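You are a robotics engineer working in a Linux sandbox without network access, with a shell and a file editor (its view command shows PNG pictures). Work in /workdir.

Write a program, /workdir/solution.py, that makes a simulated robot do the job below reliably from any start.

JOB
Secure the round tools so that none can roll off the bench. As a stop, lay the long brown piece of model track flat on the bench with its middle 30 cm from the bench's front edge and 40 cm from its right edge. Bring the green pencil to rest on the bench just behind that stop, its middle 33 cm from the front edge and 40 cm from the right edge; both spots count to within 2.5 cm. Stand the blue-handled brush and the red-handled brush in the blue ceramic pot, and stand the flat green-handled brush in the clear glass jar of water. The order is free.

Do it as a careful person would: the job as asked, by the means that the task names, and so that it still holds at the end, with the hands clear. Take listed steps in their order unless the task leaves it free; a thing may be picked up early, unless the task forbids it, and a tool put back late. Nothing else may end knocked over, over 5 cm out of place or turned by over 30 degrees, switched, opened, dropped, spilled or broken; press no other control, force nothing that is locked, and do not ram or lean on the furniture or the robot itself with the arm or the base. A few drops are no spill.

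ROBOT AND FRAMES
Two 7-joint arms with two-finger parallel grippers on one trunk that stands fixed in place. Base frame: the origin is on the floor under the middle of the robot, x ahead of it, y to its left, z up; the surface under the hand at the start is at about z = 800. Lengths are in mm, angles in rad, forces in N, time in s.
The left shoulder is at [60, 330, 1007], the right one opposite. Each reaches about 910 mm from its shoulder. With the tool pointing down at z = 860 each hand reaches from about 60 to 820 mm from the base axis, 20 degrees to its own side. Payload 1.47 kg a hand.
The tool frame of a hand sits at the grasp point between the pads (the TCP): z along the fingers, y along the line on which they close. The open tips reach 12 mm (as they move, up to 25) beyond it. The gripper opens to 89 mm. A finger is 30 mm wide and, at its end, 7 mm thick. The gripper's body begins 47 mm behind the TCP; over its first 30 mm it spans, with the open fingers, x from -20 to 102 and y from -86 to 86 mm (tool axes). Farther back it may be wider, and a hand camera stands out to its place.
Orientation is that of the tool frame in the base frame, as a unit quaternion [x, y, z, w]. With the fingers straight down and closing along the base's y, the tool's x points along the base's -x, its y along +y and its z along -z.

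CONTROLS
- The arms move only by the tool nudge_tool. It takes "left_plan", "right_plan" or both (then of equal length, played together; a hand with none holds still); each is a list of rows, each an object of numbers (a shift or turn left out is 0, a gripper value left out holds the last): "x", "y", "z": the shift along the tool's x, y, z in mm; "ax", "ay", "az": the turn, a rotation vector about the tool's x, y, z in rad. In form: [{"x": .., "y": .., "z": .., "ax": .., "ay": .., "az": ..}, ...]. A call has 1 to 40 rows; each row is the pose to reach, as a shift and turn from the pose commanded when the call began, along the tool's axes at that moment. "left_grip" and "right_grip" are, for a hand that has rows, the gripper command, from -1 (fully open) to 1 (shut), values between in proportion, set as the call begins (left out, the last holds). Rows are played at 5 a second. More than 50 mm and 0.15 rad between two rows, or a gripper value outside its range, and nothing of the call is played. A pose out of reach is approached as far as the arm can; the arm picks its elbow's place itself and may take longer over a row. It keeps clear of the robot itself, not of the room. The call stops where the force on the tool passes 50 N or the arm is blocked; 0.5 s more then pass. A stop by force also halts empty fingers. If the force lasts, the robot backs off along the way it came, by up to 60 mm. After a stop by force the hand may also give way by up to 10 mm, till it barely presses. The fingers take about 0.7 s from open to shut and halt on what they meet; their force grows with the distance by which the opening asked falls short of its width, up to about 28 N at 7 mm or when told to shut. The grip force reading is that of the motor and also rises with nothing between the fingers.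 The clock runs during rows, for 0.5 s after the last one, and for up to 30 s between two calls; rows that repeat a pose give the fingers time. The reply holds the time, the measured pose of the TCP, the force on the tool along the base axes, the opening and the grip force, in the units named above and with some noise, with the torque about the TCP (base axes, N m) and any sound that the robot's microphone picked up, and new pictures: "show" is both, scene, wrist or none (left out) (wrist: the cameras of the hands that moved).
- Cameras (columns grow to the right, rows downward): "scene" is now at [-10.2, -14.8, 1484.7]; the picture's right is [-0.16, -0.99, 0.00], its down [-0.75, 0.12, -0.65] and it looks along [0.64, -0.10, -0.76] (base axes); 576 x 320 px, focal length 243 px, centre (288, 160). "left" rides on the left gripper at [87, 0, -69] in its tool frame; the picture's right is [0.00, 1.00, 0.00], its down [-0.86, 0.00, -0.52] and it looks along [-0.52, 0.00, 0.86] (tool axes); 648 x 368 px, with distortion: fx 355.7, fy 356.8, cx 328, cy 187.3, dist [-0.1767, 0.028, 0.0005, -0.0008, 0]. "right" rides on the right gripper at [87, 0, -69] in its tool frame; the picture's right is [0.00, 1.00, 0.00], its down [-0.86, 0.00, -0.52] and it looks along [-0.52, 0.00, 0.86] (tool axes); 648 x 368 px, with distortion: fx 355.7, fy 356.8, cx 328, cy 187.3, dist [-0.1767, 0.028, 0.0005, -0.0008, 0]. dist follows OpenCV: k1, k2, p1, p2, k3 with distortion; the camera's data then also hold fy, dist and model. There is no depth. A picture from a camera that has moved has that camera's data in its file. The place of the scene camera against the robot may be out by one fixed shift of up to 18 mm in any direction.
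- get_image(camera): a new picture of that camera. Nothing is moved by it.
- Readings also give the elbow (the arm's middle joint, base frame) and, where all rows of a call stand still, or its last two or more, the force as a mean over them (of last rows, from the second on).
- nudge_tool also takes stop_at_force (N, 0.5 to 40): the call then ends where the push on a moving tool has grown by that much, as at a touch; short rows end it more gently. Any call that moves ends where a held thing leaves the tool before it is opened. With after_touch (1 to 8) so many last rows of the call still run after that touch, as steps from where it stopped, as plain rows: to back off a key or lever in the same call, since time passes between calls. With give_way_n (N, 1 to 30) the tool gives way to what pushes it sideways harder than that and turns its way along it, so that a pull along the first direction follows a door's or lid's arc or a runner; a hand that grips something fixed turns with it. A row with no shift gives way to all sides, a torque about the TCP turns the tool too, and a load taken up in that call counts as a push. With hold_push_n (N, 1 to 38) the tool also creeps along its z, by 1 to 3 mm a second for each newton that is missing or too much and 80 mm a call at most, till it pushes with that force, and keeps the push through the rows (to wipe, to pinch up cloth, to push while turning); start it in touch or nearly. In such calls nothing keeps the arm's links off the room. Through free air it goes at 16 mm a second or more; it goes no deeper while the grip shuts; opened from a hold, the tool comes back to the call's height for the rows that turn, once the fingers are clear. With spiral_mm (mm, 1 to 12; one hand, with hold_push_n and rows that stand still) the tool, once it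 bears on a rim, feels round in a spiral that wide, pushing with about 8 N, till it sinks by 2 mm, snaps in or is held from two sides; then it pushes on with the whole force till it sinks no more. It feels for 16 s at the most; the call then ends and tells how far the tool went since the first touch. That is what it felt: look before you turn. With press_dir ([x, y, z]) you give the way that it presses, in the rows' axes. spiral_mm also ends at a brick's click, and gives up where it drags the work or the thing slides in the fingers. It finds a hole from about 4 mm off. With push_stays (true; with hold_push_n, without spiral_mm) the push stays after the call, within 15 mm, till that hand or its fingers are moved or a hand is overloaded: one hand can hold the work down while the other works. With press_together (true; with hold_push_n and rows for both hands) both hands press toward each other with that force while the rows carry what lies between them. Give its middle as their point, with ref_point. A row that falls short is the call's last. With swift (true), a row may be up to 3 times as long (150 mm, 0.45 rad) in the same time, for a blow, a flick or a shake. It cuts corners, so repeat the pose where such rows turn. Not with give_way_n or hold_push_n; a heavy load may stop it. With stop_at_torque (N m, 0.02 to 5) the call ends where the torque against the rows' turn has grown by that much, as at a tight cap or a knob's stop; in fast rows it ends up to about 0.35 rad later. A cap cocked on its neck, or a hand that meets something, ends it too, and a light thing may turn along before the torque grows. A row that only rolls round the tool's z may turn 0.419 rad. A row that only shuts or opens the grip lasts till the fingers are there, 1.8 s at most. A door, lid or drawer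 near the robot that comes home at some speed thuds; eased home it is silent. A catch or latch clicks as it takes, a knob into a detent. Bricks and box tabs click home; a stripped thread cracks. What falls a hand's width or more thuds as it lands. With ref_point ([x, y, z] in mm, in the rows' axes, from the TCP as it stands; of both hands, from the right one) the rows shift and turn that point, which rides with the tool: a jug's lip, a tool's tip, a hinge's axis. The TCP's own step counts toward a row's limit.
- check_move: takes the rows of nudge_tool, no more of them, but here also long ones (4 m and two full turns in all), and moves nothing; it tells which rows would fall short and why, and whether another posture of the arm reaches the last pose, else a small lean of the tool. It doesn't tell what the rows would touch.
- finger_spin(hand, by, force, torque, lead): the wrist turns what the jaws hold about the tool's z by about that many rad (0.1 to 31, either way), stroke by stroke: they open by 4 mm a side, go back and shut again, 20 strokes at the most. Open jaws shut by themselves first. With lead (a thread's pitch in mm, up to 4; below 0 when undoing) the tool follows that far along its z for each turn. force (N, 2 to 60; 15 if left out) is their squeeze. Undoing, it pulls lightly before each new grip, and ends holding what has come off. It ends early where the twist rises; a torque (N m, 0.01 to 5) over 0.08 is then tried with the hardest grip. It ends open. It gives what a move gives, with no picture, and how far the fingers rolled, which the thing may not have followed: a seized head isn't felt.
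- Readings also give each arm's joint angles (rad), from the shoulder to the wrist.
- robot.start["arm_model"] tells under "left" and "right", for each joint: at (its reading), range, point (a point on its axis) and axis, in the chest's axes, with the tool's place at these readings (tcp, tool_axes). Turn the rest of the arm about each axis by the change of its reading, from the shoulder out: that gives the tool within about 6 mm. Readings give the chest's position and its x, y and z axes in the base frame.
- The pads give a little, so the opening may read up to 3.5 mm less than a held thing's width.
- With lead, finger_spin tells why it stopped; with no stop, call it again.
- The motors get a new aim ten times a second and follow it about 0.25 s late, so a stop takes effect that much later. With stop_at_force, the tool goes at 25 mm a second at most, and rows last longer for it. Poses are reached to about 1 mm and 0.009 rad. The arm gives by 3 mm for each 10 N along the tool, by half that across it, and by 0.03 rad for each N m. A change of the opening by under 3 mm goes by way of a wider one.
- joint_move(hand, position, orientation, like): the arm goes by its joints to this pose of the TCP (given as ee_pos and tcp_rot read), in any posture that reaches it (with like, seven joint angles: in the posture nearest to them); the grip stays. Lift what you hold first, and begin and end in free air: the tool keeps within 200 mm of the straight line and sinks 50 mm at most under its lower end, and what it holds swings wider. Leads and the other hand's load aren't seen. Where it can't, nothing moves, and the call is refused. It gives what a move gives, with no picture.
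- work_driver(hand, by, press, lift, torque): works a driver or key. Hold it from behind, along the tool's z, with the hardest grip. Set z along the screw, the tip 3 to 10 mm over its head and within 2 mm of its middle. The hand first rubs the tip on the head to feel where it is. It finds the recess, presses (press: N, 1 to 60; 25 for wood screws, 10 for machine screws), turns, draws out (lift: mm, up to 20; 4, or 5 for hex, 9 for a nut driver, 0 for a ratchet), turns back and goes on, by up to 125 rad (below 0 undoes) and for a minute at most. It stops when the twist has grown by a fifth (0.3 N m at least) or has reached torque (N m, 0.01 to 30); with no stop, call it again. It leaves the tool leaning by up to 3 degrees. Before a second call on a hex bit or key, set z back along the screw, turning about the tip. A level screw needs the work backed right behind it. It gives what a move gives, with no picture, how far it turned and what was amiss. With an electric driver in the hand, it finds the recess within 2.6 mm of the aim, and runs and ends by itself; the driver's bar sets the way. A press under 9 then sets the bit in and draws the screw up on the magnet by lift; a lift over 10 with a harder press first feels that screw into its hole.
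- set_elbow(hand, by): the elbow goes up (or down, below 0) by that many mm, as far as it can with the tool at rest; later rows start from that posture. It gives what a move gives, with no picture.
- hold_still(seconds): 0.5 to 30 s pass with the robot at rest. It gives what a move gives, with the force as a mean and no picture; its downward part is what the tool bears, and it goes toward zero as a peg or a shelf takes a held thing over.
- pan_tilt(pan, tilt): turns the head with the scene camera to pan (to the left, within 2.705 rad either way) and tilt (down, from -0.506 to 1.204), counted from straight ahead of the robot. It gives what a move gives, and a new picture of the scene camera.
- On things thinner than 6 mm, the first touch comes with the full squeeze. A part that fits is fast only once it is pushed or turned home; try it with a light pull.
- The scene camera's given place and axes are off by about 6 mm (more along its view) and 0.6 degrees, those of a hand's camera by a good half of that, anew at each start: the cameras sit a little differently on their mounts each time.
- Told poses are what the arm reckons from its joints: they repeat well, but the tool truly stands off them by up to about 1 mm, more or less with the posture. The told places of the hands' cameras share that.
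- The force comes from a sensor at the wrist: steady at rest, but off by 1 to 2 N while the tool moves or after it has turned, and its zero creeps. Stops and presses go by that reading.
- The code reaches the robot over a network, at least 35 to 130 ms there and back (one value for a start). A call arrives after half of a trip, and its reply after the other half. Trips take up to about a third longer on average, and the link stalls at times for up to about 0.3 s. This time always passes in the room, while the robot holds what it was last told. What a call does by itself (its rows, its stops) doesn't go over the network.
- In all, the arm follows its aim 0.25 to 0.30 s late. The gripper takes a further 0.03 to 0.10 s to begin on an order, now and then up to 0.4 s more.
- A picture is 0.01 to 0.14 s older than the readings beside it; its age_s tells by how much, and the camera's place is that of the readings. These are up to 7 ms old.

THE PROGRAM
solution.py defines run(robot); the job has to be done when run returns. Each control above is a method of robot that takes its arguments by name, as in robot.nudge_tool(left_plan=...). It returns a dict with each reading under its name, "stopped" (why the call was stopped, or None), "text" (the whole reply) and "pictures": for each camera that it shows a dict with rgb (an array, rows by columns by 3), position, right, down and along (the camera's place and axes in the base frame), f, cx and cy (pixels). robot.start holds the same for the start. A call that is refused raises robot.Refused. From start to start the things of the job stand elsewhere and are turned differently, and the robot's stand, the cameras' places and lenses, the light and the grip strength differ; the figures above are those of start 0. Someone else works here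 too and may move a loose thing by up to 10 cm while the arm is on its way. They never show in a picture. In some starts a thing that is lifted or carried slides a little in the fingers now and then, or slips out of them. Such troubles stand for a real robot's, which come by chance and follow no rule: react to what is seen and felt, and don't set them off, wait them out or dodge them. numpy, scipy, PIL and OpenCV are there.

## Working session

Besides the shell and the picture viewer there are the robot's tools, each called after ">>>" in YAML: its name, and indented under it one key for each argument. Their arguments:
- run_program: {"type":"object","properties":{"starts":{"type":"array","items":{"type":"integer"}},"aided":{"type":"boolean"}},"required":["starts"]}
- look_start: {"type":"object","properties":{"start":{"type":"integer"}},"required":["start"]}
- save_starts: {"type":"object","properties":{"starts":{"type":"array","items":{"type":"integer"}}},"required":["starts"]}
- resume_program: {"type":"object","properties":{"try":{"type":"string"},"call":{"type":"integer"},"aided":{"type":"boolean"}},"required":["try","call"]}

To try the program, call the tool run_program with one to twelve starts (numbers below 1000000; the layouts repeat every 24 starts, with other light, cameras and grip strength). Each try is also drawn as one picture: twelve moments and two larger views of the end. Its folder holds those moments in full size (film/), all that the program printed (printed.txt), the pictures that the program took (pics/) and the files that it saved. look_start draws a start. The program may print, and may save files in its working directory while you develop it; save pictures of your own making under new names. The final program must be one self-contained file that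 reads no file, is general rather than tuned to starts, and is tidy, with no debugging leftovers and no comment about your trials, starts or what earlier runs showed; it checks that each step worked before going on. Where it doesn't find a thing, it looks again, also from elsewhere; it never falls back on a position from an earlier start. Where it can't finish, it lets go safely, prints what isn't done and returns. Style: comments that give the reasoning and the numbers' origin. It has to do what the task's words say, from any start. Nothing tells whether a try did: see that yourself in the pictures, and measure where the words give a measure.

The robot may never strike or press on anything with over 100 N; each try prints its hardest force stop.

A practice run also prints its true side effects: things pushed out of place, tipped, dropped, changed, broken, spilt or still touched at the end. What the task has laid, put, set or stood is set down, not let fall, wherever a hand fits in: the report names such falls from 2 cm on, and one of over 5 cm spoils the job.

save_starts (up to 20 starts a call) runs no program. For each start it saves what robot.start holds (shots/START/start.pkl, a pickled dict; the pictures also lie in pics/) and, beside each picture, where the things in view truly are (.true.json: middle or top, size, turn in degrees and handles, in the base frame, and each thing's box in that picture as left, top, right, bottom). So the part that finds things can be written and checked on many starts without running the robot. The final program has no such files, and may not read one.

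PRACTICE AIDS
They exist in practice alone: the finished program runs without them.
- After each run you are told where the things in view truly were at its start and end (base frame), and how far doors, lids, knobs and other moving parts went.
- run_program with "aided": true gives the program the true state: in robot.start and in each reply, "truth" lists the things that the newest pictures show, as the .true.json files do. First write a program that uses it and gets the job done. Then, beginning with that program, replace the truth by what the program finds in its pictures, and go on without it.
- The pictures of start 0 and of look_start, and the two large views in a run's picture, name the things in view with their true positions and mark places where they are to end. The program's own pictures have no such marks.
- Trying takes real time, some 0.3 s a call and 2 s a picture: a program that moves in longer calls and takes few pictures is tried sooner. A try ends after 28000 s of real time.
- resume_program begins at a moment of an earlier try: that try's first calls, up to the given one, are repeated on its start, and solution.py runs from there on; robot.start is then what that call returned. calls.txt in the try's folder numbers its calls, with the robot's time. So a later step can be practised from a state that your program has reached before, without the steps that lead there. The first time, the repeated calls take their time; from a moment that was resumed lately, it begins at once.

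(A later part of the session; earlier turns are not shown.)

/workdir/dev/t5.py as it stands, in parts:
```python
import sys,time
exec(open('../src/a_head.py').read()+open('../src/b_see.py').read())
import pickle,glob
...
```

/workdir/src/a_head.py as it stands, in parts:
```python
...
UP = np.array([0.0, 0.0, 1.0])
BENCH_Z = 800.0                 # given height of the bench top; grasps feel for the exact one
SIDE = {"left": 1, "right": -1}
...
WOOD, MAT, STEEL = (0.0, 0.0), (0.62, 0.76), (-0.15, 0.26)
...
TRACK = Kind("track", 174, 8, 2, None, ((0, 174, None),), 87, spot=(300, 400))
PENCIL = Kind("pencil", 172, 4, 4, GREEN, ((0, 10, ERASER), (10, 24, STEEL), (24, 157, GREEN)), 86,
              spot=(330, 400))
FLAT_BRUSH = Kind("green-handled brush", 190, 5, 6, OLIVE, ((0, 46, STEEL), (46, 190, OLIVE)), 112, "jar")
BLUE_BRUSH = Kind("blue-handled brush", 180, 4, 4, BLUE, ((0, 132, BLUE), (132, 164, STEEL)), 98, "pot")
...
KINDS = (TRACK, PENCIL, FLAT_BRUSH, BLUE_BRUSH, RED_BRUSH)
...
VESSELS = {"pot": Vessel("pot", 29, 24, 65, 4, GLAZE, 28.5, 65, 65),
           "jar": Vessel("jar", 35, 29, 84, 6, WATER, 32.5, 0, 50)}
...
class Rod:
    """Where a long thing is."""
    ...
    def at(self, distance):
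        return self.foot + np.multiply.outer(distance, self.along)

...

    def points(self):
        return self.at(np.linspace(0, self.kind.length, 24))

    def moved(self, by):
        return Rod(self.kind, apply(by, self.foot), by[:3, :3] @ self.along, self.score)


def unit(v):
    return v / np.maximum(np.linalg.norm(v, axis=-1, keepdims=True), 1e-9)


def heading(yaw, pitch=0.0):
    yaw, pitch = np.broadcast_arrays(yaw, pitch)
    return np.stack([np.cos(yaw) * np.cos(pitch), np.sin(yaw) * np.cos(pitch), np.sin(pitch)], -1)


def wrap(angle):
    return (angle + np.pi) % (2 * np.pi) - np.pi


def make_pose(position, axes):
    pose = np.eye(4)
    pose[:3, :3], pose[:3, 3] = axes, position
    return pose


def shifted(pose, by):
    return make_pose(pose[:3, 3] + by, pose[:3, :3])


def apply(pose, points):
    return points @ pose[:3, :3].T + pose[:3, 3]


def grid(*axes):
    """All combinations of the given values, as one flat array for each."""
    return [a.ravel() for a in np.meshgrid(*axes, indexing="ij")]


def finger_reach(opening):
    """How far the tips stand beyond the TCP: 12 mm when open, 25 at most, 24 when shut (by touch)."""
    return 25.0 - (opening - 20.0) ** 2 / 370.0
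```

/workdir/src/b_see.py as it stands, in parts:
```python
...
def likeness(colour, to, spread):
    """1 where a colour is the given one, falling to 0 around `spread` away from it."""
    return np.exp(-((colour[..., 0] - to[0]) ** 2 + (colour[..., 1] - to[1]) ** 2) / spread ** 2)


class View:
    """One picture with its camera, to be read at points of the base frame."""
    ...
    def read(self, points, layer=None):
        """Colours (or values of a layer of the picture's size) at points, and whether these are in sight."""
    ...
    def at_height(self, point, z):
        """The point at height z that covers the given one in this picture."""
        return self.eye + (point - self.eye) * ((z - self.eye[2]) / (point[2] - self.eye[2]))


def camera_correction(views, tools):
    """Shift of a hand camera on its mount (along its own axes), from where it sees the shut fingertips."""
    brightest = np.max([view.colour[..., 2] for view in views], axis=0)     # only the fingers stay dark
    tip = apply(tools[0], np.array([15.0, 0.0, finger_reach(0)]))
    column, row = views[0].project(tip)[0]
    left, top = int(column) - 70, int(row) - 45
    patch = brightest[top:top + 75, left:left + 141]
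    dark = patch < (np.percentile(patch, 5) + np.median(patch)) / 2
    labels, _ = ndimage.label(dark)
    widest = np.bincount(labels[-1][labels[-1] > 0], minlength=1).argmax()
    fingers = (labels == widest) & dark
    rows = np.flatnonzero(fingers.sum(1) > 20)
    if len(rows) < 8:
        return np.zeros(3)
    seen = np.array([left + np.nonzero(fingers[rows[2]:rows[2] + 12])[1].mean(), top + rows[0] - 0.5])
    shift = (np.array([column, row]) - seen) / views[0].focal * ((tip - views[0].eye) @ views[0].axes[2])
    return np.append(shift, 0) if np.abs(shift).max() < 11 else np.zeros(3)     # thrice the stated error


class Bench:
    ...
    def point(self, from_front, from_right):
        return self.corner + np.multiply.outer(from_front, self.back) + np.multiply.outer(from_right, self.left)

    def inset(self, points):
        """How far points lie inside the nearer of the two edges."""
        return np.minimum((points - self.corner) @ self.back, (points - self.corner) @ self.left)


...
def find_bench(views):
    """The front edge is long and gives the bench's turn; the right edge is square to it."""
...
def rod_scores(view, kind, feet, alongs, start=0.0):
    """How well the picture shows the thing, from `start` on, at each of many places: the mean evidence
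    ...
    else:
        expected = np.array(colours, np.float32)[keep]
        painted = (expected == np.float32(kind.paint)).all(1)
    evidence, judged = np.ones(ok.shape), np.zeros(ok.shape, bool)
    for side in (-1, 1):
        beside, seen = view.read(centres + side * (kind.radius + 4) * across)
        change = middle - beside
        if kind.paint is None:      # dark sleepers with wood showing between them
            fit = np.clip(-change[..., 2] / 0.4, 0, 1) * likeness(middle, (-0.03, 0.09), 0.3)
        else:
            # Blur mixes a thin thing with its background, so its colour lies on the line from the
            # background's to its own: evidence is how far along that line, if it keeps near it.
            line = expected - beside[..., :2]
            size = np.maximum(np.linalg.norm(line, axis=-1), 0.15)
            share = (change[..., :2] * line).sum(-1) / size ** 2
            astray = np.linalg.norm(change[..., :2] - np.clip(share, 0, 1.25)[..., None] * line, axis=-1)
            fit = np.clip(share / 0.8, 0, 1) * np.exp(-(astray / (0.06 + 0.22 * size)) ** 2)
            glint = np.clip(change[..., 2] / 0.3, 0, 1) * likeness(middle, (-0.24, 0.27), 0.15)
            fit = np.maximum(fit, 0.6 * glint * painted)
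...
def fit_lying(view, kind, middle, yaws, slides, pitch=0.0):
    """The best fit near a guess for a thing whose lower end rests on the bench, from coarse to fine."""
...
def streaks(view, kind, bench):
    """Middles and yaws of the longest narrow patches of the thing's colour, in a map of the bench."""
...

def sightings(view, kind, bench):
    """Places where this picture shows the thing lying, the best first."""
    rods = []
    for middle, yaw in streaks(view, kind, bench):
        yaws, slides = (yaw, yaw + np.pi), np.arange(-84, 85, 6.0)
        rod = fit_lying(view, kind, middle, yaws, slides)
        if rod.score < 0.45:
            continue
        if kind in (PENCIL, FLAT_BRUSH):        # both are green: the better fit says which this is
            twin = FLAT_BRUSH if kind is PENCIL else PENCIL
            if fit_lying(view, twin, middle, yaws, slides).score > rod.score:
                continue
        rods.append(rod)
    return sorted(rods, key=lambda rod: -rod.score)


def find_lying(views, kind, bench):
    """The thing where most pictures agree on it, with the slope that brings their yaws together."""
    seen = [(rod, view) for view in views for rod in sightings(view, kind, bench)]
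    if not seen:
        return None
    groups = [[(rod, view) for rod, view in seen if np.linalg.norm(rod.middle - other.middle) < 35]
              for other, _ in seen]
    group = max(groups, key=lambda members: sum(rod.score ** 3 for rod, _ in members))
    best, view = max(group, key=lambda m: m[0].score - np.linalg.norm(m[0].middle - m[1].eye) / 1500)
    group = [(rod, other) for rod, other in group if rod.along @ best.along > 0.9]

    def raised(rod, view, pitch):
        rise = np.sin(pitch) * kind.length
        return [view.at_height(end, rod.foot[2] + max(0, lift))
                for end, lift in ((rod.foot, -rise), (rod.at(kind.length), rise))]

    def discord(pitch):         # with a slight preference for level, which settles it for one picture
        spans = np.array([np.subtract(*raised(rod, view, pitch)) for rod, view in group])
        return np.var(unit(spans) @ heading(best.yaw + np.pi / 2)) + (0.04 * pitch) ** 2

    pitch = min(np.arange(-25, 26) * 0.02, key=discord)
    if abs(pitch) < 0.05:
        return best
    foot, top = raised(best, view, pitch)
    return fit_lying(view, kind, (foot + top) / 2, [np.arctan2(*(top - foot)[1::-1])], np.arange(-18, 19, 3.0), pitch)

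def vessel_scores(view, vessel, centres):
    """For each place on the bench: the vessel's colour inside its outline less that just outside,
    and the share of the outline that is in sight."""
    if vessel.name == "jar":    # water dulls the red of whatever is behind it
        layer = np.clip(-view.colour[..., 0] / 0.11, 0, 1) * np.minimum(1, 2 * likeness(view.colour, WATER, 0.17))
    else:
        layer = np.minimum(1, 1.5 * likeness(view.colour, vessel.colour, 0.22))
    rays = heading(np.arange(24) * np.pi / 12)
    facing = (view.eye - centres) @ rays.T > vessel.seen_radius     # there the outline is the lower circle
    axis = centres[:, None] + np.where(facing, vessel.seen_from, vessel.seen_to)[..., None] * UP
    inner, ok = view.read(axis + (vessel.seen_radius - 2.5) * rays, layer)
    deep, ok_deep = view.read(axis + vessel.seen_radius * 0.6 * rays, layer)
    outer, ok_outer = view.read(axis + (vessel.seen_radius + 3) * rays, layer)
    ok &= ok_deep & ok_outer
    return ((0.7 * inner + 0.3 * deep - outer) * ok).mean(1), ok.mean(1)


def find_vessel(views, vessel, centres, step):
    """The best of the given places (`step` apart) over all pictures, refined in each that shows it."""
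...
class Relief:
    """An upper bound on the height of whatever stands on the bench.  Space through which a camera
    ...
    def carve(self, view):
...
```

View /workdir/dev/m.png

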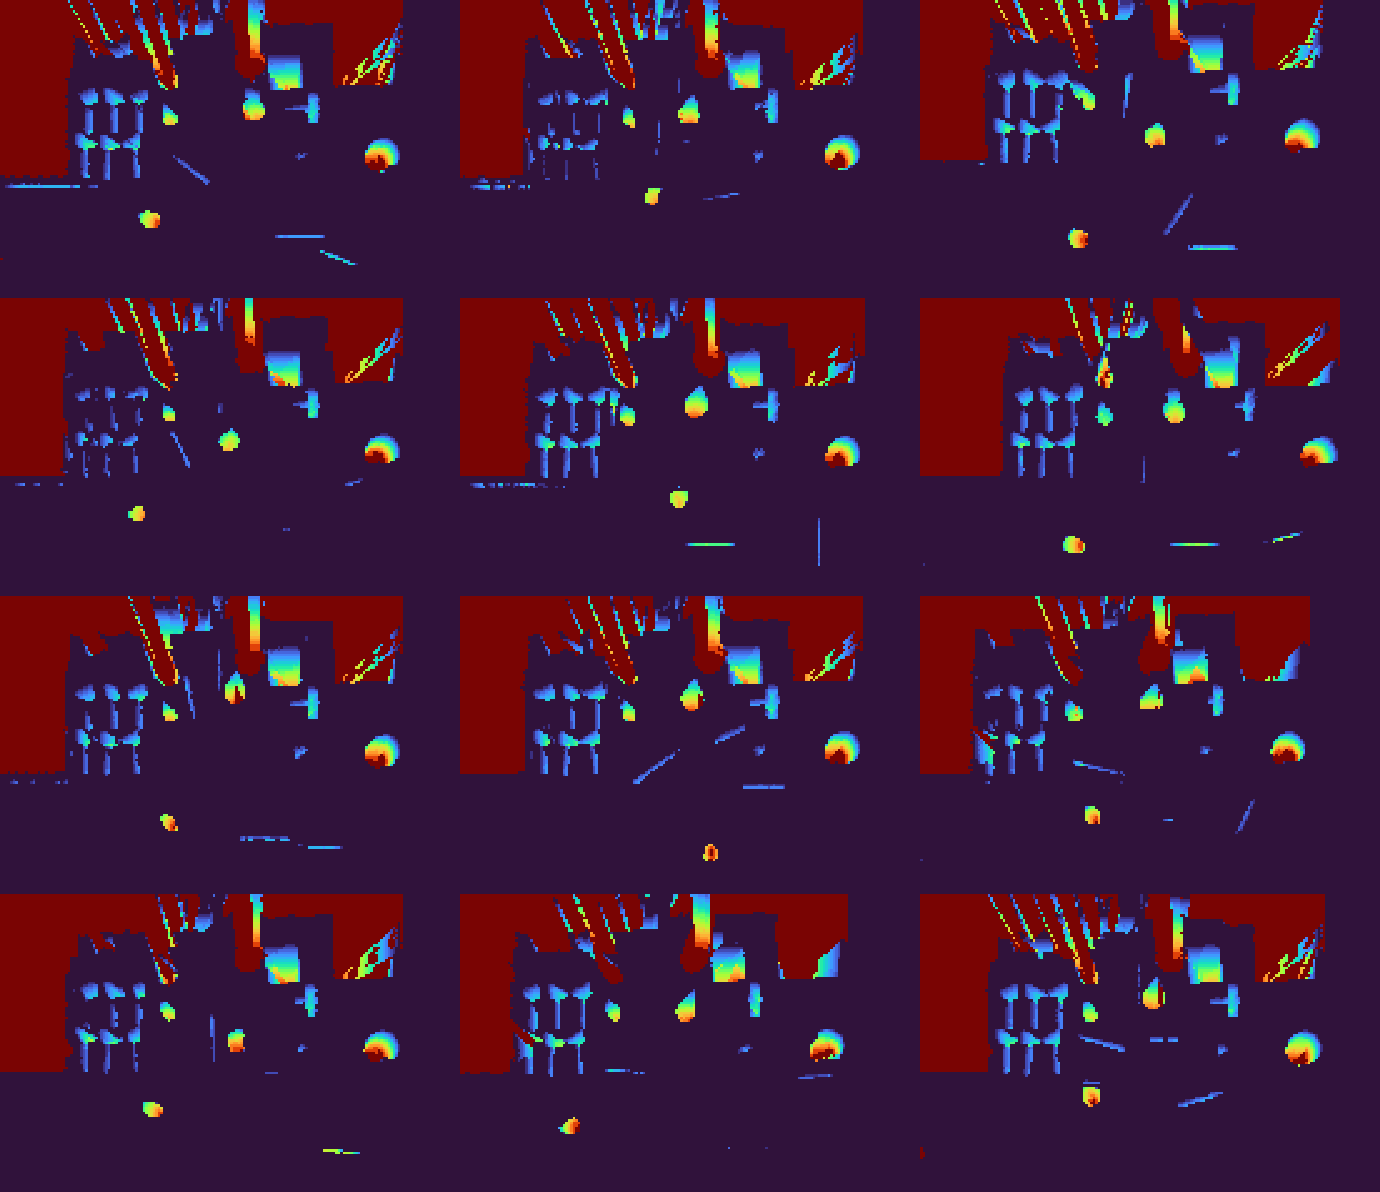

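```bash
cd /workdir/src; python3 - <<'E'
s=open('b_see.py').read()
a=s.index('def sightings(view'); b=s.index('def vessel_scores')
s=s[:a]+'''def sightings(view, kind, bench):
    """Places where this picture shows the thing lying, the best first."""
    rods = []
    for middle, yaw in streaks(view, kind, bench):
        yaws, slides = (yaw, yaw + np.pi), np.arange(-84, 85, 6.0)
        rod = fit_lying(view, kind, middle, yaws, slides)
        if rod.score < 0.45 or bench.inset(rod.middle) < 0:
            continue
        if kind in (PENCIL, FLAT_BRUSH):        # both are green: the better fit says which this is
            twin = FLAT_BRUSH if kind is PENCIL else PENCIL
            if fit_lying(view, twin, middle, yaws, slides).score > rod.score:
                continue
        rods.append(rod)
    return sorted(rods, key=lambda rod: -rod.score)


def find_lying(views, kind, bench):
    """The thing where most pictures agree on it, as the clearest and nearest of them shows it."""
    seen = [(rod, view) for view in views for rod in sightings(view, kind, bench)]
    groups = [[(rod, view) for rod, view in seen if np.linalg.norm(rod.middle - other.middle) < 35]
              for other, _ in seen]
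    if not groups:
        return None
    group = max(groups, key=lambda members: sum(rod.score ** 3 for rod, _ in members))
    return max(group, key=lambda m: m[0].score - np.linalg.norm(m[0].middle - m[1].eye) / 1500)[0]


def with_slope(rod, view, other_rod, other_view):
    """A thing with one end propped up seems to turn as the camera moves sideways.  From two fits that
    took it to be level, finds the slope at which they agree, and fits the first picture with that."""
    def ends(level, seen_in, pitch):
        rise = np.sin(pitch) * level.kind.length
        return [seen_in.at_height(end, level.foot[2] + max(0, lift))
                for end, lift in ((level.foot, -rise), (level.at(level.kind.length), rise))]

    def yaw_of(foot, top):
        return np.arctan2(top[1] - foot[1], top[0] - foot[0])

    pitch = min(np.arange(-50, 51) * 0.01,
                key=lambda p: abs(wrap(yaw_of(*ends(rod, view, p)) - yaw_of(*ends(other_rod, other_view, p)))))
    if abs(pitch) < 0.055:      # no more than a tapered handle and the noise of the fits give
        return rod
    foot, top = ends(rod, view, pitch)
    return fit_lying(view, rod.kind, (foot + top) / 2, [yaw_of(foot, top)], np.arange(-24, 25, 3.0), pitch)


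def find_standing(views, kind, centre):
    """The best fit for a brush that reaches the vessel's floor and sticks out of its mouth."""
    vessel = VESSELS[kind.vessel]
    depth = vessel.rim - vessel.floor
    views = [view for view in views if view.read(centre + (vessel.rim + 30) * UP)[1]]

    def best_of(yaw, lean, aside, ahead):
        alongs = heading(yaw, np.pi / 2 - lean)
        feet = (centre + vessel.floor * UP + aside[:, None] * heading(yaw + np.pi / 2)
                + (ahead - depth * np.tan(lean) / 2)[:, None] * heading(yaw))
        each = [rod_scores(view, kind, feet, alongs, start=depth * 1.25)[0] for view in views]
        scores = np.sort(each, axis=0)[-2:].mean(0)     # two pictures have to agree
        k = scores.argmax()
        return (yaw[k], lean[k], aside[k], ahead[k]), Rod(kind, feet[k], alongs[k], scores[k])

    if len(views) < 2:
        return None
    found, rod = best_of(*grid(np.arange(0, 6.28, 0.06), np.arange(0.15, 0.76, 0.06), np.arange(-12, 13, 4.0), 0.0))
    for steps in ((0.04, 0.03, 2.0, 3.0), (0.015, 0.012, 1.0, 1.5)):
        found, rod = best_of(*grid(*[value + step * np.arange(-2, 3) for value, step in zip(found, steps)]))
    return rod if rod.score > 0.45 else None


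def find_held(view, tool, held):
    """How a thing lies in the hand now.  Only the end on the camera's side is in sight, so the fit
    explains a shift of that end as a slide along the thing's length."""
    slide, aside, turn = grid(np.arange(-50, 51, 2.0), np.arange(-3, 3.1, 1.5), np.arange(-0.04, 0.041, 0.02))
    alongs = unit(held.along + np.outer(turn, (0, 1, 0)))
    feet = held.at(held.kind.hold_at) + np.outer(aside, (0, 1, 0)) - (held.kind.hold_at - slide)[:, None] * alongs
    scores, shares = rod_scores(view, held.kind, apply(tool, feet), alongs @ tool[:3, :3].T)
    k = scores.argmax()
    return Rod(held.kind, feet[k], alongs[k], (scores[k] - 0.2 * (1 - shares[k])) / max(shares[k], 0.1))


'''+s[b:]
s=s.replace('''            fit = np.clip(-change[..., 2] / 0.4, 0, 1) * likeness(middle, (-0.03, 0.09), 0.3)
''','''            fit = np.clip(-change[..., 2] / 0.4, 0, 1) * likeness(middle, (-0.03, 0.09), 0.3)
            fit *= np.maximum(likeness(beside, WOOD, 0.25), likeness(beside, MAT, 0.4))
''')
s=s.replace('''    def points(self):
        """Points all over the top''','''    def forget(self, points, radius):
        """Takes out a thing whose shape is known."""
        near = cKDTree(np.atleast_2d(points)[:, :2]).query(self.ground[..., :2])[0] < radius
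        self.height[near] = 0

    def points(self):
        """Points all over the top''')
open('b_see.py','w').write(s)
E
cat > c_move.py <<'E'
# ---------------------------------------------------------------------------------------------
# Moving

class Setback(Exception):
    """A step did not work out; the scene has to be looked at again."""


def tool_axes(yaw, tilt=0.0):
    """Fingers down with the hand camera toward `yaw`, then swung that way by `tilt`."""
    x, z = heading(yaw, tilt), heading(yaw, tilt - np.pi / 2)
    return np.stack([x, np.cross(z, x), z], -1)


def tool_pose(held, foot, yaw, pitch):
    """The pose that brings a held thing's foot to `foot` and its length to the given direction, with
    the fingers closing level and coming from above."""
    def frame(along, side):
        side = unit(side - (side @ along) * along)
        return np.stack([along, side, np.cross(along, side)], -1)

    in_tool = frame(held.along, np.array([0.0, 1.0, 0.0]))
    both = [frame(heading(yaw, pitch), heading(yaw + turn)) @ in_tool.T for turn in (-np.pi / 2, np.pi / 2)]
    axes = min(both, key=lambda a: a[2, 2])
    return make_pose(foot - axes @ held.foot, axes)


def look_pose(axes, target, distance):
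    """The pose with these axes in which the hand camera (its place and view are given) aims at a point."""
    return make_pose(target - axes @ (np.array([87, 0, -69]) + distance * np.array([-0.52, 0, 0.86])), axes)


def arm_shape(hand, poses):
    """A rough posture with the elbow up, for ranking poses before the robot is asked about them.
    Link lengths are from robot.start["arm_model"].  Gives the ease (1 is comfortable, 0 at a
    limit), the angle of the last joint, and the wrist's place and the forearm's direction."""
    shoulder = np.array([60.0, 330.0 * SIDE[hand], 1007.0])
    x, z = poses[..., :3, 0], poses[..., :3, 2]
    flange = poses[..., :3, 3] - 247 * z
    wrist = flange - 76 * unit(flange - shoulder)
    for _ in range(4):
        reach = np.linalg.norm(wrist - shoulder, axis=-1, keepdims=True)
        out = unit(wrist - shoulder)
        hinge = unit(np.cross(UP + [0, 0.3 * SIDE[hand], 0], out))      # the elbow keeps a little outward
        bend = np.arccos(np.clip((351 ** 2 + reach ** 2 - 298 ** 2) / (2 * 351 * reach), -1, 1)) + 0.22
        forearm = out * np.cos(bend) + np.cross(hinge, out) * np.sin(bend)
        axis = np.cross(forearm, z)
        offset = np.cross(z, unit(axis * np.where((axis * hinge).sum(-1, keepdims=True) < 0, -1, 1)))
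        wrist = flange - 76 * offset
    roll = -SIDE[hand] * np.arctan2((np.cross(offset, x) * z).sum(-1), (offset * x).sum(-1))
    nod = np.arccos(np.clip((forearm * z).sum(-1), -1, 1))
    reach = np.linalg.norm(wrist - shoulder, axis=-1)
    ease = np.min([(645 - reach) / 50, (reach - 220) / 80, (3.05 - abs(roll)) / 0.45, (2.9 - nod) / 0.4,
                   nod / 0.45 + 0.1], axis=0)
    return np.minimum(ease, 1), roll, wrist, forearm


def glide(hand, start, end):
    """Poses from one to another in a straight line.  The fingers' lean and the turn about them change
    evenly, and the turn goes the way round that keeps the last joint off its ends."""
    def split(axes):
        lean = np.cross(-UP, axes[:, 2])
        lean = unit(lean) * np.arctan2(np.linalg.norm(lean), -axes[2, 2])
        x = Rotation.from_rotvec(-lean).apply(axes[:, 0])
        return lean, np.arctan2(x[1], x[0])

    (lean0, turn0), (lean1, turn1) = split(start[:3, :3]), split(end[:3, :3])
    short = wrap(turn1 - turn0)
    ways = []
    for turn in (short, short - np.copysign(2 * np.pi, short)):
        count = max(np.linalg.norm(end[:3, 3] - start[:3, 3]) / 30, (abs(turn) + np.linalg.norm(lean1 - lean0)) / 0.13)
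        t = np.linspace(0, 1, int(count) + 2)
        poses = np.tile(np.eye(4), (len(t), 1, 1))
        poses[:, :3, 3] = start[:3, 3] + np.outer(t, end[:3, 3] - start[:3, 3])
        poses[:, :3, :3] = Rotation.from_rotvec(lean0 + np.outer(t, lean1 - lean0)).as_matrix() @ tool_axes(turn0 + t * turn)
        ways.append((np.abs(np.unwrap(arm_shape(hand, poses)[1])).max() + 0.1 * abs(turn), poses))
    return min(ways, key=lambda way: way[0])[1]


class Room:
    """Everything that the hand and what it holds have to keep clear of, as a cloud of points."""

    def __init__(self, points):
        self.tree = cKDTree(points)

    @staticmethod
    def balls(hand, poses, opening, held):
        """Centres and radii of balls that cover fingers, gripper, camera, wrist and forearm (from the
        given sizes and from pictures of the hand) and the held thing."""
        half, tip = opening / 2, finger_reach(opening)
        half_hand = [(x, half + 3.5, tip - back, 4) for x in (-11, 0, 11) for back in (4, 15)]
        half_hand += [(x, half + 6, tip - back, 7) for x in (-9, 9) for back in (28, 40)]
        half_hand += [(0, half + 16, tip - 60, 17), (0, half + 22, tip - 85, 22), (0, 12, -67, 20),
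                      (0, 28, -105, 40), (0, 28, -140, 40)]
        balls = half_hand + [(x, -y, z, r) for x, y, z, r in half_hand]
        balls += [(84, 0, -72, 27), (52, 0, -95, 20), (0, 0, -185, 46), (0, 0, -250, 55)]
        if held is not None:
            balls += [(*point, held.kind.radius) for point in held.points()]
        balls = np.array(balls, float)
        centres = np.einsum("...ij,kj->...ki", poses[..., :3, :3], balls[:, :3]) + poses[..., None, :3, 3]
        _, _, wrist, forearm = arm_shape(hand, poses)
        arm = wrist[..., None, :] - np.array([[0], [90], [180]]) * forearm[..., None, :]
        return np.concatenate([centres, arm], -2), np.append(balls[:, 3], [50] * 3)

    def clearance(self, hand, poses, opening, held=None):
        """The smallest gap in each pose, as far as it is under 40 mm."""
        centres, radii = self.balls(hand, np.asarray(poses), opening, held)
        gaps = [self.tree.query(centres[..., radii == r, :], distance_upper_bound=r + 40)[0].min(-1) - r
                for r in np.unique(radii)]
        return np.minimum(np.min(gaps, axis=0), 40)

    def route(self, hand, start, end, opening, held=None):
        """A glide that rises over what is in its way.  A held thing is carried low, so that it would not
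        fall far.  It ends right above `end` if that is hemmed in; None if there is no way over."""
        poses = glide(hand, start, end)
        centres, radii = self.balls(hand, poses, opening, held)
        floor, margin = (70, 22) if held is None else (18, 14)
        need = np.maximum(0, BENCH_Z + floor - (centres[..., 2] - radii).min(-1))
        for _ in range(25):
            blocked = self.clearance(hand, [shifted(p, n * UP) for p, n in zip(poses, need)], opening, held) < margin
            if not blocked.any():
                need = ndimage.maximum_filter1d(need, 3)        # be up before the obstacle comes
                return [shifted(p, n * UP) for p, n in zip(poses, need)]
            need += 12 * blocked
        return None


class Hands:
    """The robot's controls in terms of poses in the base frame."""

    def __init__(self, robot):
        self.robot, self.now = robot, robot.start
        self.correction = {hand: np.zeros(3) for hand in SIDE}

    def pose(self, hand):
        return make_pose(self.now[hand + "_ee_pos"], Rotation.from_quat(self.now[hand + "_tcp_rot"]).as_matrix())

    def opening(self, hand):
        return self.now[hand + "_grip_width"]

    def view(self, hand, picture=None):
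        picture = picture or self.robot.get_image(camera=hand)["pictures"][hand]
        return View(picture, self.pose(hand), self.opening(hand), self.correction[hand])

    @staticmethod
    def _size(a, b, step, turn):
        """The distance between two poses, in rows of the given size."""
        return max(np.linalg.norm(b[:3, 3] - a[:3, 3]) / step,
                   Rotation.from_matrix(a[:3, :3].T @ b[:3, :3]).magnitude() / turn)

    def _steps(self, hand, way, step, turn):
        steps, last = [], self.pose(hand)
        for pose in way:
            count = max(1, int(np.ceil(self._size(last, pose, step, turn))))
            spin = Rotation.from_matrix(last[:3, :3].T @ pose[:3, :3]).as_rotvec()
            for t in np.arange(1, count + 1) / count:
                steps.append(make_pose(last[:3, 3] + t * (pose[:3, 3] - last[:3, 3]),
                                       last[:3, :3] @ Rotation.from_rotvec(t * spin).as_matrix()))
            last = pose
        return steps

    def _rows(self, hand, poses):
        back = np.linalg.inv(self.pose(hand))
        moves = [back @ pose for pose in poses]
        return [dict(zip(("x", "y", "z", "ax", "ay", "az"),
                         map(float, (*m[:3, 3], *Rotation.from_matrix(m[:3, :3]).as_rotvec())))) for m in moves]

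    def can(self, hand, *legs):
        """Asks the robot whether the arm can follow these ways, one after the other, from where it is."""
        stride = 1
        while len(poses := [pose for leg in legs for pose in list(leg)[::-stride][::-1]]) > 40:
            stride += 1
        try:
            reply = self.robot.check_move(**{hand + "_plan": self._rows(hand, poses)})
        except self.robot.Refused:
            return False
        return "fall short" not in reply["text"]

    def play(self, ways, opening=None, step=35.0, turn=0.135, **options):
        """Moves one or both hands through lists of poses; gives the reason if the robot stopped early."""
        steps = {hand: self._steps(hand, way, step, turn) for hand, way in ways.items()}
        count = max(map(len, steps.values()))
        for first in range(0, count, 40):
            for hand, poses in steps.items():
                poses = poses + poses[-1:] * (count - len(poses))
                options[hand + "_plan"] = self._rows(hand, poses[first:first + 40])
                if opening is not None:
                    options[hand + "_grip"] = 1 - opening / 44.5        # -1 is 89 mm, 1 is shut
            self.now = self.robot.nudge_tool(**options)
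            if self.now["stopped"]:
                return self.now["stopped"]
        return None

    def move(self, hand, way, opening=None, **options):
        """A move through free air, which has to arrive."""
        stopped = self.play({hand: way}, opening, **options)
        if stopped or self._size(self.pose(hand), way[-1], 15, 0.08) > 1:
            raise Setback(f"the {hand} hand did not get there: {stopped or 'out of reach'}")

    def feel(self, hand, way, step, force):
        """A slow move that ends at a touch; tells whether it did."""
        return self.play({hand: way}, step=step, turn=0.03, stop_at_force=force) is not None

    def grip(self, hand, opening):
        """Works the fingers where the hand is, and waits for them."""
        self.play({hand: [self.pose(hand)] * 5}, opening)


E
cat > d_plan.py <<'E'
# ---------------------------------------------------------------------------------------------
# Planning

LOOK_DISTANCE = 250.0       # from here a 190 mm thing fits in a hand camera's picture, at 0.7 mm a pixel
HOVER = 28.0                # height of the last look before a grasp, and of the lift after it
PLAY = 12.0                 # the fingers open by this much more to let go
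GOAL_TOLERANCE = 14.0       # leaves 11 of the 25 mm allowed for the error of measuring


@dataclass
class Grasp:
    """How a hand takes a thing.  `tilt` swings the fingers toward the camera's side, on which the
    foot is if `facing` is 1; `at` is the place along the thing."""
    hand: str
    facing: int
    tilt: float
    at: float
    opening: float

    def pose(self, rod):
        # The thing passes 8 mm inside the lowest corner of the 30 mm wide tips, or as deep as the bench allows.
        outward, upward = heading(0, self.tilt), heading(0, self.tilt - np.pi / 2)
        corner = np.array([-15 * np.sign(self.tilt), 0, finger_reach(self.opening)])
        along = -self.facing * outward
        held = Rod(rod.kind, corner + 8 * upward - self.at * along, along)
        pose = tool_pose(held, rod.foot, rod.yaw, np.arcsin(rod.along[2]))
        return shifted(pose, max(0, -tip_height(pose, self.opening)) * UP)

    def looks(self, rod):
        """Two poses to see the thing from: from the side (nearer to the shoulder) and from right above."""
        above = look_pose(self.pose(rod)[:3, :3], rod.middle, LOOK_DISTANCE)
        inward = np.array([60, 330 * SIDE[self.hand], 0]) - above[:3, 3]
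        return shifted(above, above[:3, 1] * np.copysign(70, above[:3, 1] @ inward)), above


@dataclass
class Delivery:
    """Where a held thing goes: the hand comes to `approach`, goes on by `entry` and lets go at `final`."""
    cost: float
    approach: np.ndarray
    entry: np.ndarray
    final: np.ndarray
    away: np.ndarray

    def way(self):
        return [self.approach, self.entry, self.final, self.away]


def tip_height(pose, opening):
    """Of the fingers' lowest corner over the bench."""
    return apply(pose, np.array([[x, 0, finger_reach(opening)] for x in (-15, 15)]))[:, 2].min() - BENCH_Z


def effort(room, hand, poses, opening, held=None):
    """A cost for short sequences of poses (the last axis but two) that grows near the arm's limits and
    near obstacles; infinite where it is hopeless."""
    poses = np.asarray(poses)
    ease = arm_shape(hand, poses)[0].min(-1)
    gap = np.full(ease.shape, -1.0)
    hopeful = ease > -0.25
    if hopeful.any():
        gap[hopeful] = room.clearance(hand, poses[hopeful], opening, held).min(-1)
    return np.where(gap > 1, (1 - ease) ** 2 + 1.5 * np.exp(-np.maximum(gap, 0) / 9), np.inf)


def grasps(room, rod, to_stand, hands=SIDE):
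    """Ways to take a thing, with their costs.

    A brush that is to stand is taken with the fingers slanting toward its foot: upright, it then has
    the hand slanting down to it, well over the clutter, and its foot in the camera's view.  For anything
    else straight down is best, since the whole width of the pads bears."""
    kind = rod.kind
    if to_stand:
        styles = [(1, 0.65, 0), (1, 0.5, 0.1), (1, 0.3, 0.45)]
        places = (0, -7, 8)
    else:
        styles = [(facing, tilt, 1.5 * abs(tilt)) for facing in (1, -1) for tilt in (0, 0.3, 0.6, -0.3)]
        places = (0, -18, 18, -36)
    options = [(Grasp(hand, facing, tilt, kind.hold_at + place, 2 * kind.radius + slack),
                cost + abs(place) / 70 + (24 - slack) / 40)
               for hand in hands for facing, tilt, cost in styles for place in places for slack in (24, 15)]
    found = []
    for grasp, cost in options:
        pose = grasp.pose(rod)
        poses = [shifted(pose, lift * UP) for lift in (0, 14, HOVER, 55, 90)]
        cost += effort(room, grasp.hand, [poses], grasp.opening)[0]
        cost += 2 * max(0, 0.3 - arm_shape(grasp.hand, np.array(grasp.looks(rod)))[0].min())
        if np.isfinite(cost):
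            found.append((cost, grasp))
    # Of those that differ only in place and opening, the best is enough.
    best = {}
    for cost, grasp in sorted(found, key=lambda option: option[0]):
        best.setdefault((grasp.hand, grasp.facing, grasp.tilt), (cost, grasp))
    return list(best.values())


def layings(room, hand, held, middles, yaws):
    """Ways to lay a held thing down with its middle at each of the places, turned as given."""
    finals = np.array([tool_pose(held, middle + held.kind.height * UP - held.kind.length / 2 * heading(yaw), yaw, 0)
                       for middle, yaw in zip(middles, yaws)])
    poses = np.array([[shifted(final, lift * UP) for lift in (HOVER, 10, 0, 60)] for final in finals])
    costs = effort(room, hand, poses, 2 * held.kind.radius + PLAY, held)
    return [Delivery(cost, *way) for cost, way in zip(costs, poses)]


def room_in_vessel(vessel, centre, kind, yaw, lean, others):
    """Where a leaning brush best enters the mouth, where its foot then goes, and how much room it has
    from the wall and from the brushes that already stand there."""
    x, y = grid(*[np.arange(-15, 16, 2.5)] * 2)
    offsets = np.stack([x, y, 0 * x], -1)
    half = (vessel.rim - vessel.floor) * np.tan(lean) / 2 * heading(yaw)
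    entries, ends = centre + offsets + (vessel.rim + 10) * UP, centre + offsets - half + vessel.floor * UP
    gap = vessel.bore - kind.radius - np.maximum(*[np.linalg.norm(offsets + s * half, axis=1) for s in (-1, 1)])
    feet = entries[:, None] + np.linspace(0, 1, 9)[:, None] * (ends - entries)[:, None]
    points = feet[:, :, None] + np.arange(0, kind.length, 10.0)[:, None] * heading(yaw, np.pi / 2 - lean)
    for other in others:
        nearest = other.at(np.clip((points - other.foot) @ other.along, 0, other.kind.length))
        # Handles are thin down there, and brushing past one does no harm: count 4 mm for both.
        gap = np.minimum(gap, np.linalg.norm(points - nearest, axis=-1).min((1, 2)) - 4)
    k = gap.argmax()
    return entries[k], ends[k], gap[k]


def standing_places(kind, centre, others):
    """Yaw, lean, entry, end and cost of each way to put a brush into its vessel.

    Left alone, a brush leans on the rim by about 0.6 rad.  It is let go at 0.38 rad, from which it sinks by
    10 mm, or at 0.24 rad (17 mm) where room is short."""
    places = []
    for yaw, lean in zip(*grid(np.arange(24) * np.pi / 12, (0.38, 0.24))):
        entry, end, gap = room_in_vessel(VESSELS[kind.vessel], centre, kind, yaw, lean, others)
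        if gap > 1.5:
            places.append((yaw, lean, entry, end, 2 * (0.38 - lean) + 2 * np.exp(-gap / 4)))
    return places


def standings(room, hand, held, places):
    """Ways to stand a held brush at each of those places.  The hand first stops short of the vessel,
    where its camera has the whole mouth in view, and leaves backward along its fingers."""
    ways = []
    for yaw, lean, entry, end, _ in places:
        over, final = (tool_pose(held, foot, yaw, np.pi / 2 - lean) for foot in (entry, end))
        ways.append([shifted(over, 22 * UP - 65 * heading(yaw)), over, final, shifted(final, -75 * final[:3, 2])])
    if not ways:
        return []
    poses = np.array([way + [(way[0] + way[1]) / 2, (way[1] + way[2]) / 2, shifted(way[3], 50 * UP)] for way in ways])
    costs = effort(room, hand, poses, 2 * held.kind.radius + PLAY)
    return [Delivery(cost + place[-1], *way) for cost, place, way in zip(costs, places, ways)]


E
cat > e_job.py <<'E'
# ---------------------------------------------------------------------------------------------
# The job

# Stops of the survey: x, tilt of the tool, y of the left and of the right hand.  At z = 1080 the fingers
# are over the tallest standing brush and a picture covers about 450 by 750 mm.  The second list looks
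# from other places, for when something was not found.
SURVEY = ((300, 0.35, 130, -330), (520, 0.15, 130, -330), (520, 0.15, 400, -60), (300, 0.35, 400, -60))
SECOND_SURVEY = ((250, 0.45, 560, 60), (430, 0.3, 250, -200), (600, 0.0, 250, -200), (400, 0.3, 20, -450))


def rest_pose(hand):
    """Out at the hand's own side, where it is in nobody's way, with the last joint near its middle."""
    return make_pose([250, 610 * SIDE[hand], 1130], tool_axes(1.0 * SIDE[hand]))


class Job:
    def __init__(self, robot):
        self.robot, self.hands = robot, Hands(robot)
        self.bench = self.relief = None
        self.rods = {}              # kind: where it was last seen
        self.standing = set()       # the kinds among these that stand in their vessel
        self.vessels = {}           # name: middle of its foot
        self.held = {}              # hand: the thing in it, in the tool's frame
        self.resting = set()
        self.calibrated = False
        self.failures = dict.fromkeys(KINDS, 0)

    # ----- what is where

    def survey(self):
        """Looks over the bench afresh; nothing that was seen earlier is kept but the bench's edges."""
        views = []
        for stops in (SURVEY, SECOND_SURVEY):
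            views += self.tour(stops)
            self.bench = self.bench or find_bench(views)
            if self.bench:
                self.locate(views)
                if len(self.rods) == len(KINDS) and len(self.vessels) == len(VESSELS):
                    break
        if not self.bench:
            raise Setback("the bench's edges were not found")
        self.relief = Relief(self.bench)
        for view in views:
            self.relief.carve(view)
        for name, centre in self.vessels.items():
            self.relief.forget(centre, VESSELS[name].radius + 12)
        for kind, rod in self.rods.items():
            if kind not in self.standing:
                self.relief.forget(rod.points(), kind.radius + 8)

    def tour(self, stops):
        """Pictures of both hand cameras at each stop, with the fingers shut since they hide less that way."""
        shots = {hand: [] for hand in SIDE}
        self.resting.clear()
        for x, tilt, *ys in stops:
            ways = {}
            for (hand, side), y in zip(SIDE.items(), ys):
                # The camera is on the robot's side, turned just enough to spare the last joint.
                outward = side * np.arctan2(y - 330 * side, x - 60)
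                axes = tool_axes(np.pi + side * max(0, outward + 0.55), tilt)
                ways[hand] = glide(hand, self.hands.pose(hand), make_pose([x, y, 1080], axes))
            self.hands.play(ways, opening=0, step=45)
            if max(map(self.hands.opening, SIDE)) > 1:
                self.hands.play({hand: [self.hands.pose(hand)] * 5 for hand in SIDE}, opening=0)
            for hand in SIDE:
                shots[hand].append((self.robot.get_image(camera=hand)["pictures"][hand], self.hands.pose(hand)))
        views = []
        for hand, taken in shots.items():
            if not self.calibrated:
                self.hands.correction[hand] = camera_correction([View(picture) for picture, _ in taken], taken[0][1])
            views += [View(picture, tool, 0, self.hands.correction[hand]) for picture, tool in taken]
        self.calibrated = True
        return views

    def locate(self, views):
        self.rods, self.standing, self.vessels = {}, set(), {}
        everywhere = self.bench.point(*grid(np.arange(10, 750, 6.0), np.arange(10, 1150, 6.0)))
        for name, vessel in VESSELS.items():
            centre = find_vessel(views, vessel, everywhere, 6)
            if centre is not None:
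                self.vessels[name] = centre
        for kind in KINDS:
            rod = find_lying(views, kind, self.bench)
            if kind.vessel in self.vessels:
                centre = self.vessels[kind.vessel]
                # A standing brush can pass for one that lies near the vessel, but not the other way round.
                if rod is None or np.linalg.norm(rod.middle - centre) < 250:
                    upright = find_standing(views, kind, centre)
                    if upright is not None:
                        rod = upright
                        self.standing.add(kind)
            if rod is not None:
                self.rods[kind] = rod

    def done(self, kind):
        if kind.vessel or kind not in self.rods:
            return kind in self.standing
        rod = self.rods[kind]
        off = np.linalg.norm((rod.middle - self.bench.point(*kind.spot))[:2])
        return off < GOAL_TOLERANCE and abs(rod.along @ self.bench.back) < 0.2

    def room(self, without=None, wary_of=None):
        """The obstacles.  A vessel to be wary of counts as 100 mm wider, since it may have been moved."""
        clouds = [self.relief.points()]
        for kind, rod in self.rods.items():
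            if kind is not without:
                across = kind.radius * heading(rod.yaw + np.pi / 2)
                clouds += [rod.points() + offset for offset in (across, -across, kind.height * UP)]
        for name, centre in self.vessels.items():
            vessel = VESSELS[name]
            yaw, z = grid(np.arange(0, 6.28, 0.2), np.linspace(0, vessel.rim, 10))
            clouds.append(centre + vessel.radius * heading(yaw) + np.outer(z, UP))
            if name == wary_of:
                yaw, out, z = grid(np.arange(0, 6.28, 0.1), np.arange(0, 101, 10), np.linspace(0, vessel.rim, 6))
                clouds.append(centre + (vessel.radius + out)[:, None] * heading(yaw) + np.outer(z, UP))
        return Room(np.concatenate(clouds))

    # ----- getting about

    def travel(self, hand, end, opening=None, room=None):
        """Goes to a pose, or as near above it as there is room."""
        held = self.held.get(hand)
        room = room or self.room(held and held.kind)
        way = room.route(hand, self.hands.pose(hand), end, opening or self.hands.opening(hand), held)
        if way is None:
            raise Setback("no clear way")
        self.resting.discard(hand)
        self.hands.move(hand, way, opening, step=45 if held is None else 32)

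    def rest(self, hand):
        """Takes an empty hand up and out of the way, and sets the arm back to a plain elbow-up posture."""
        if hand in self.resting:
            return
        end, pose = rest_pose(hand), self.hands.pose(hand)
        high = shifted(pose, max(0, 1060 - pose[2, 3]) * UP)
        inward = unit(np.array([60, 330 * SIDE[hand], high[2, 3]]) - high[:3, 3])
        while arm_shape(hand, high)[0] < 0.3 and np.linalg.norm(high[:2, 3] - pose[:2, 3]) < 60:
            high = shifted(high, 20 * inward)       # a stretched arm cannot go straight up
        self.hands.play({hand: [shifted(pose, min(70, high[2, 3] - pose[2, 3]) * UP), high]}, step=45)
        self.hands.play({hand: glide(hand, self.hands.pose(hand), end)}, step=45)
        if self.hands.pose(hand)[2, 3] > 1040:
            try:
                self.hands.now = self.robot.joint_move(
                    hand=hand, position=end[:3, 3].tolist(), orientation=Rotation.from_matrix(end[:3, :3]).as_quat().tolist(),
                    like=[-0.9, -0.4, -0.1, 1.9, 0.0, 1.8, 0.0])
            except self.robot.Refused as refusal:
                print(f"The {hand} arm keeps its posture: {refusal}")
        self.resting.add(hand)

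    # ----- choosing

    def deliveries(self, room, hand, held, places):
        """Ways to bring a held thing to its goal, the best first."""
        kind = held.kind
        if kind.vessel:
            ways = standings(room, hand, held, places)
        else:       # along the front edge, so that the track stops the pencil over its whole length
            ways = layings(room, hand, held, [self.bench.point(*kind.spot)] * 2, self.bench.yaw + np.array([-1, 1]) * np.pi / 2)
        return sorted((way for way in ways if np.isfinite(way.cost)), key=lambda way: way.cost)

    def places(self, kind):
        if not kind.vessel:
            return None
        others = [self.rods[other] for other in self.standing if other.vessel == kind.vessel]
        return standing_places(kind, self.vessels[kind.vessel], others)

    def stopovers(self, room, hand, held, near):
        """Ways to lay a held thing down on a free part of the bench, from where it is easy to take again."""
        kind = held.kind
        front, right, yaws = grid(np.arange(90, 400, 50.0), np.arange(120, 860, 60.0), np.arange(12) * np.pi / 6)
        middles = self.bench.point(front, right)
        points = middles[:, None] + np.linspace(-0.5, 0.5, 12)[:, None] * kind.length * heading(yaws)[:, None]
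        goals = self.bench.point(*grid(np.arange(280, 351, 10.0), np.arange(310, 491, 10.0)))
        gap = np.minimum(room.tree.query(points)[0], cKDTree(goals).query(points)[0] + 15).min(1)
        # The next grasp is judged by the arm that would make it: the vessel's own, where there is one.
        target = self.vessels[kind.vessel] if kind.vessel in self.vessels else self.bench.point(*(kind.spot or (300, 400)))
        taker = "left" if target[1] > 0 else "right"
        again = np.tile(np.eye(4), (len(yaws), 1, 1))
        again[:, :3, :3], again[:, :3, 3] = tool_axes(yaws + np.pi, 0.65 if kind.vessel else 0), middles + 60 * UP
        costs = (2 * (1 - arm_shape(taker, again)[0]) + 3 * np.exp(-gap / 20) + np.linalg.norm(middles - near, axis=1) / 500
                 + 3 * np.exp(-self.bench.inset(points).min(1) / 40))
        best = [k for k in np.argsort(costs) if gap[k] > 25 and self.bench.inset(points[k]).min() > 40][:120]
        ways = layings(room, hand, held, middles[best], yaws[best]) if best else []
        for way, k in zip(ways, best):
            way.cost += costs[k]
        return sorted((way for way in ways if np.isfinite(way.cost)), key=lambda way: way.cost)

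    def choose(self, kind, direct):
        """The best grasp from which the arm can go on to the goal, or else to a stopover."""
        rod, room = self.rods[kind], self.room(kind)
        places = self.places(kind) if direct else None
        plans = []
        for cost, grasp in sorted(grasps(room, rod, direct and bool(kind.vessel)), key=lambda option: option[0])[:8]:
            pose = grasp.pose(rod)
            held = rod.moved(np.linalg.inv(pose))
            ways = self.deliveries(room, grasp.hand, held, places) if direct else self.stopovers(room, grasp.hand, held, rod.middle)
            plans += [(cost + way.cost + 0.06 * len(glide(grasp.hand, pose, way.approach)) ** 0.5 + 0.1 * rank, grasp, held, way)
                      for rank, way in enumerate(ways[:5])]
        reachable = {}
        for cost, grasp, held, way in sorted(plans, key=lambda plan: plan[0])[:20]:
            hand, pose = grasp.hand, grasp.pose(rod)
            if id(grasp) not in reachable:
                self.rest("left" if hand == "right" else "right")
                side, above = grasp.looks(rod)
                there = room.route(hand, self.hands.pose(hand), side, grasp.opening)
                legs = there and [there, [above], [shifted(pose, HOVER * UP)], [pose]]
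                reachable[id(grasp)] = legs if legs and self.hands.can(hand, *legs) else None
            if reachable[id(grasp)]:
                onward = room.route(hand, shifted(pose, HOVER * UP), way.approach, 2 * kind.radius, held)
                if onward and self.hands.can(hand, *reachable[id(grasp)], onward, *([p] for p in way.way())):
                    return grasp
        return None

    # ----- taking

    def look_closely(self, grasp, kind):
        """Measures the thing from two sides.  If it is not where it was, the plan is void."""
        expected, fits = self.rods[kind], []
        for pose in grasp.looks(expected):
            self.travel(grasp.hand, pose, grasp.opening)
            view = self.hands.view(grasp.hand)
            self.relief.carve(view)
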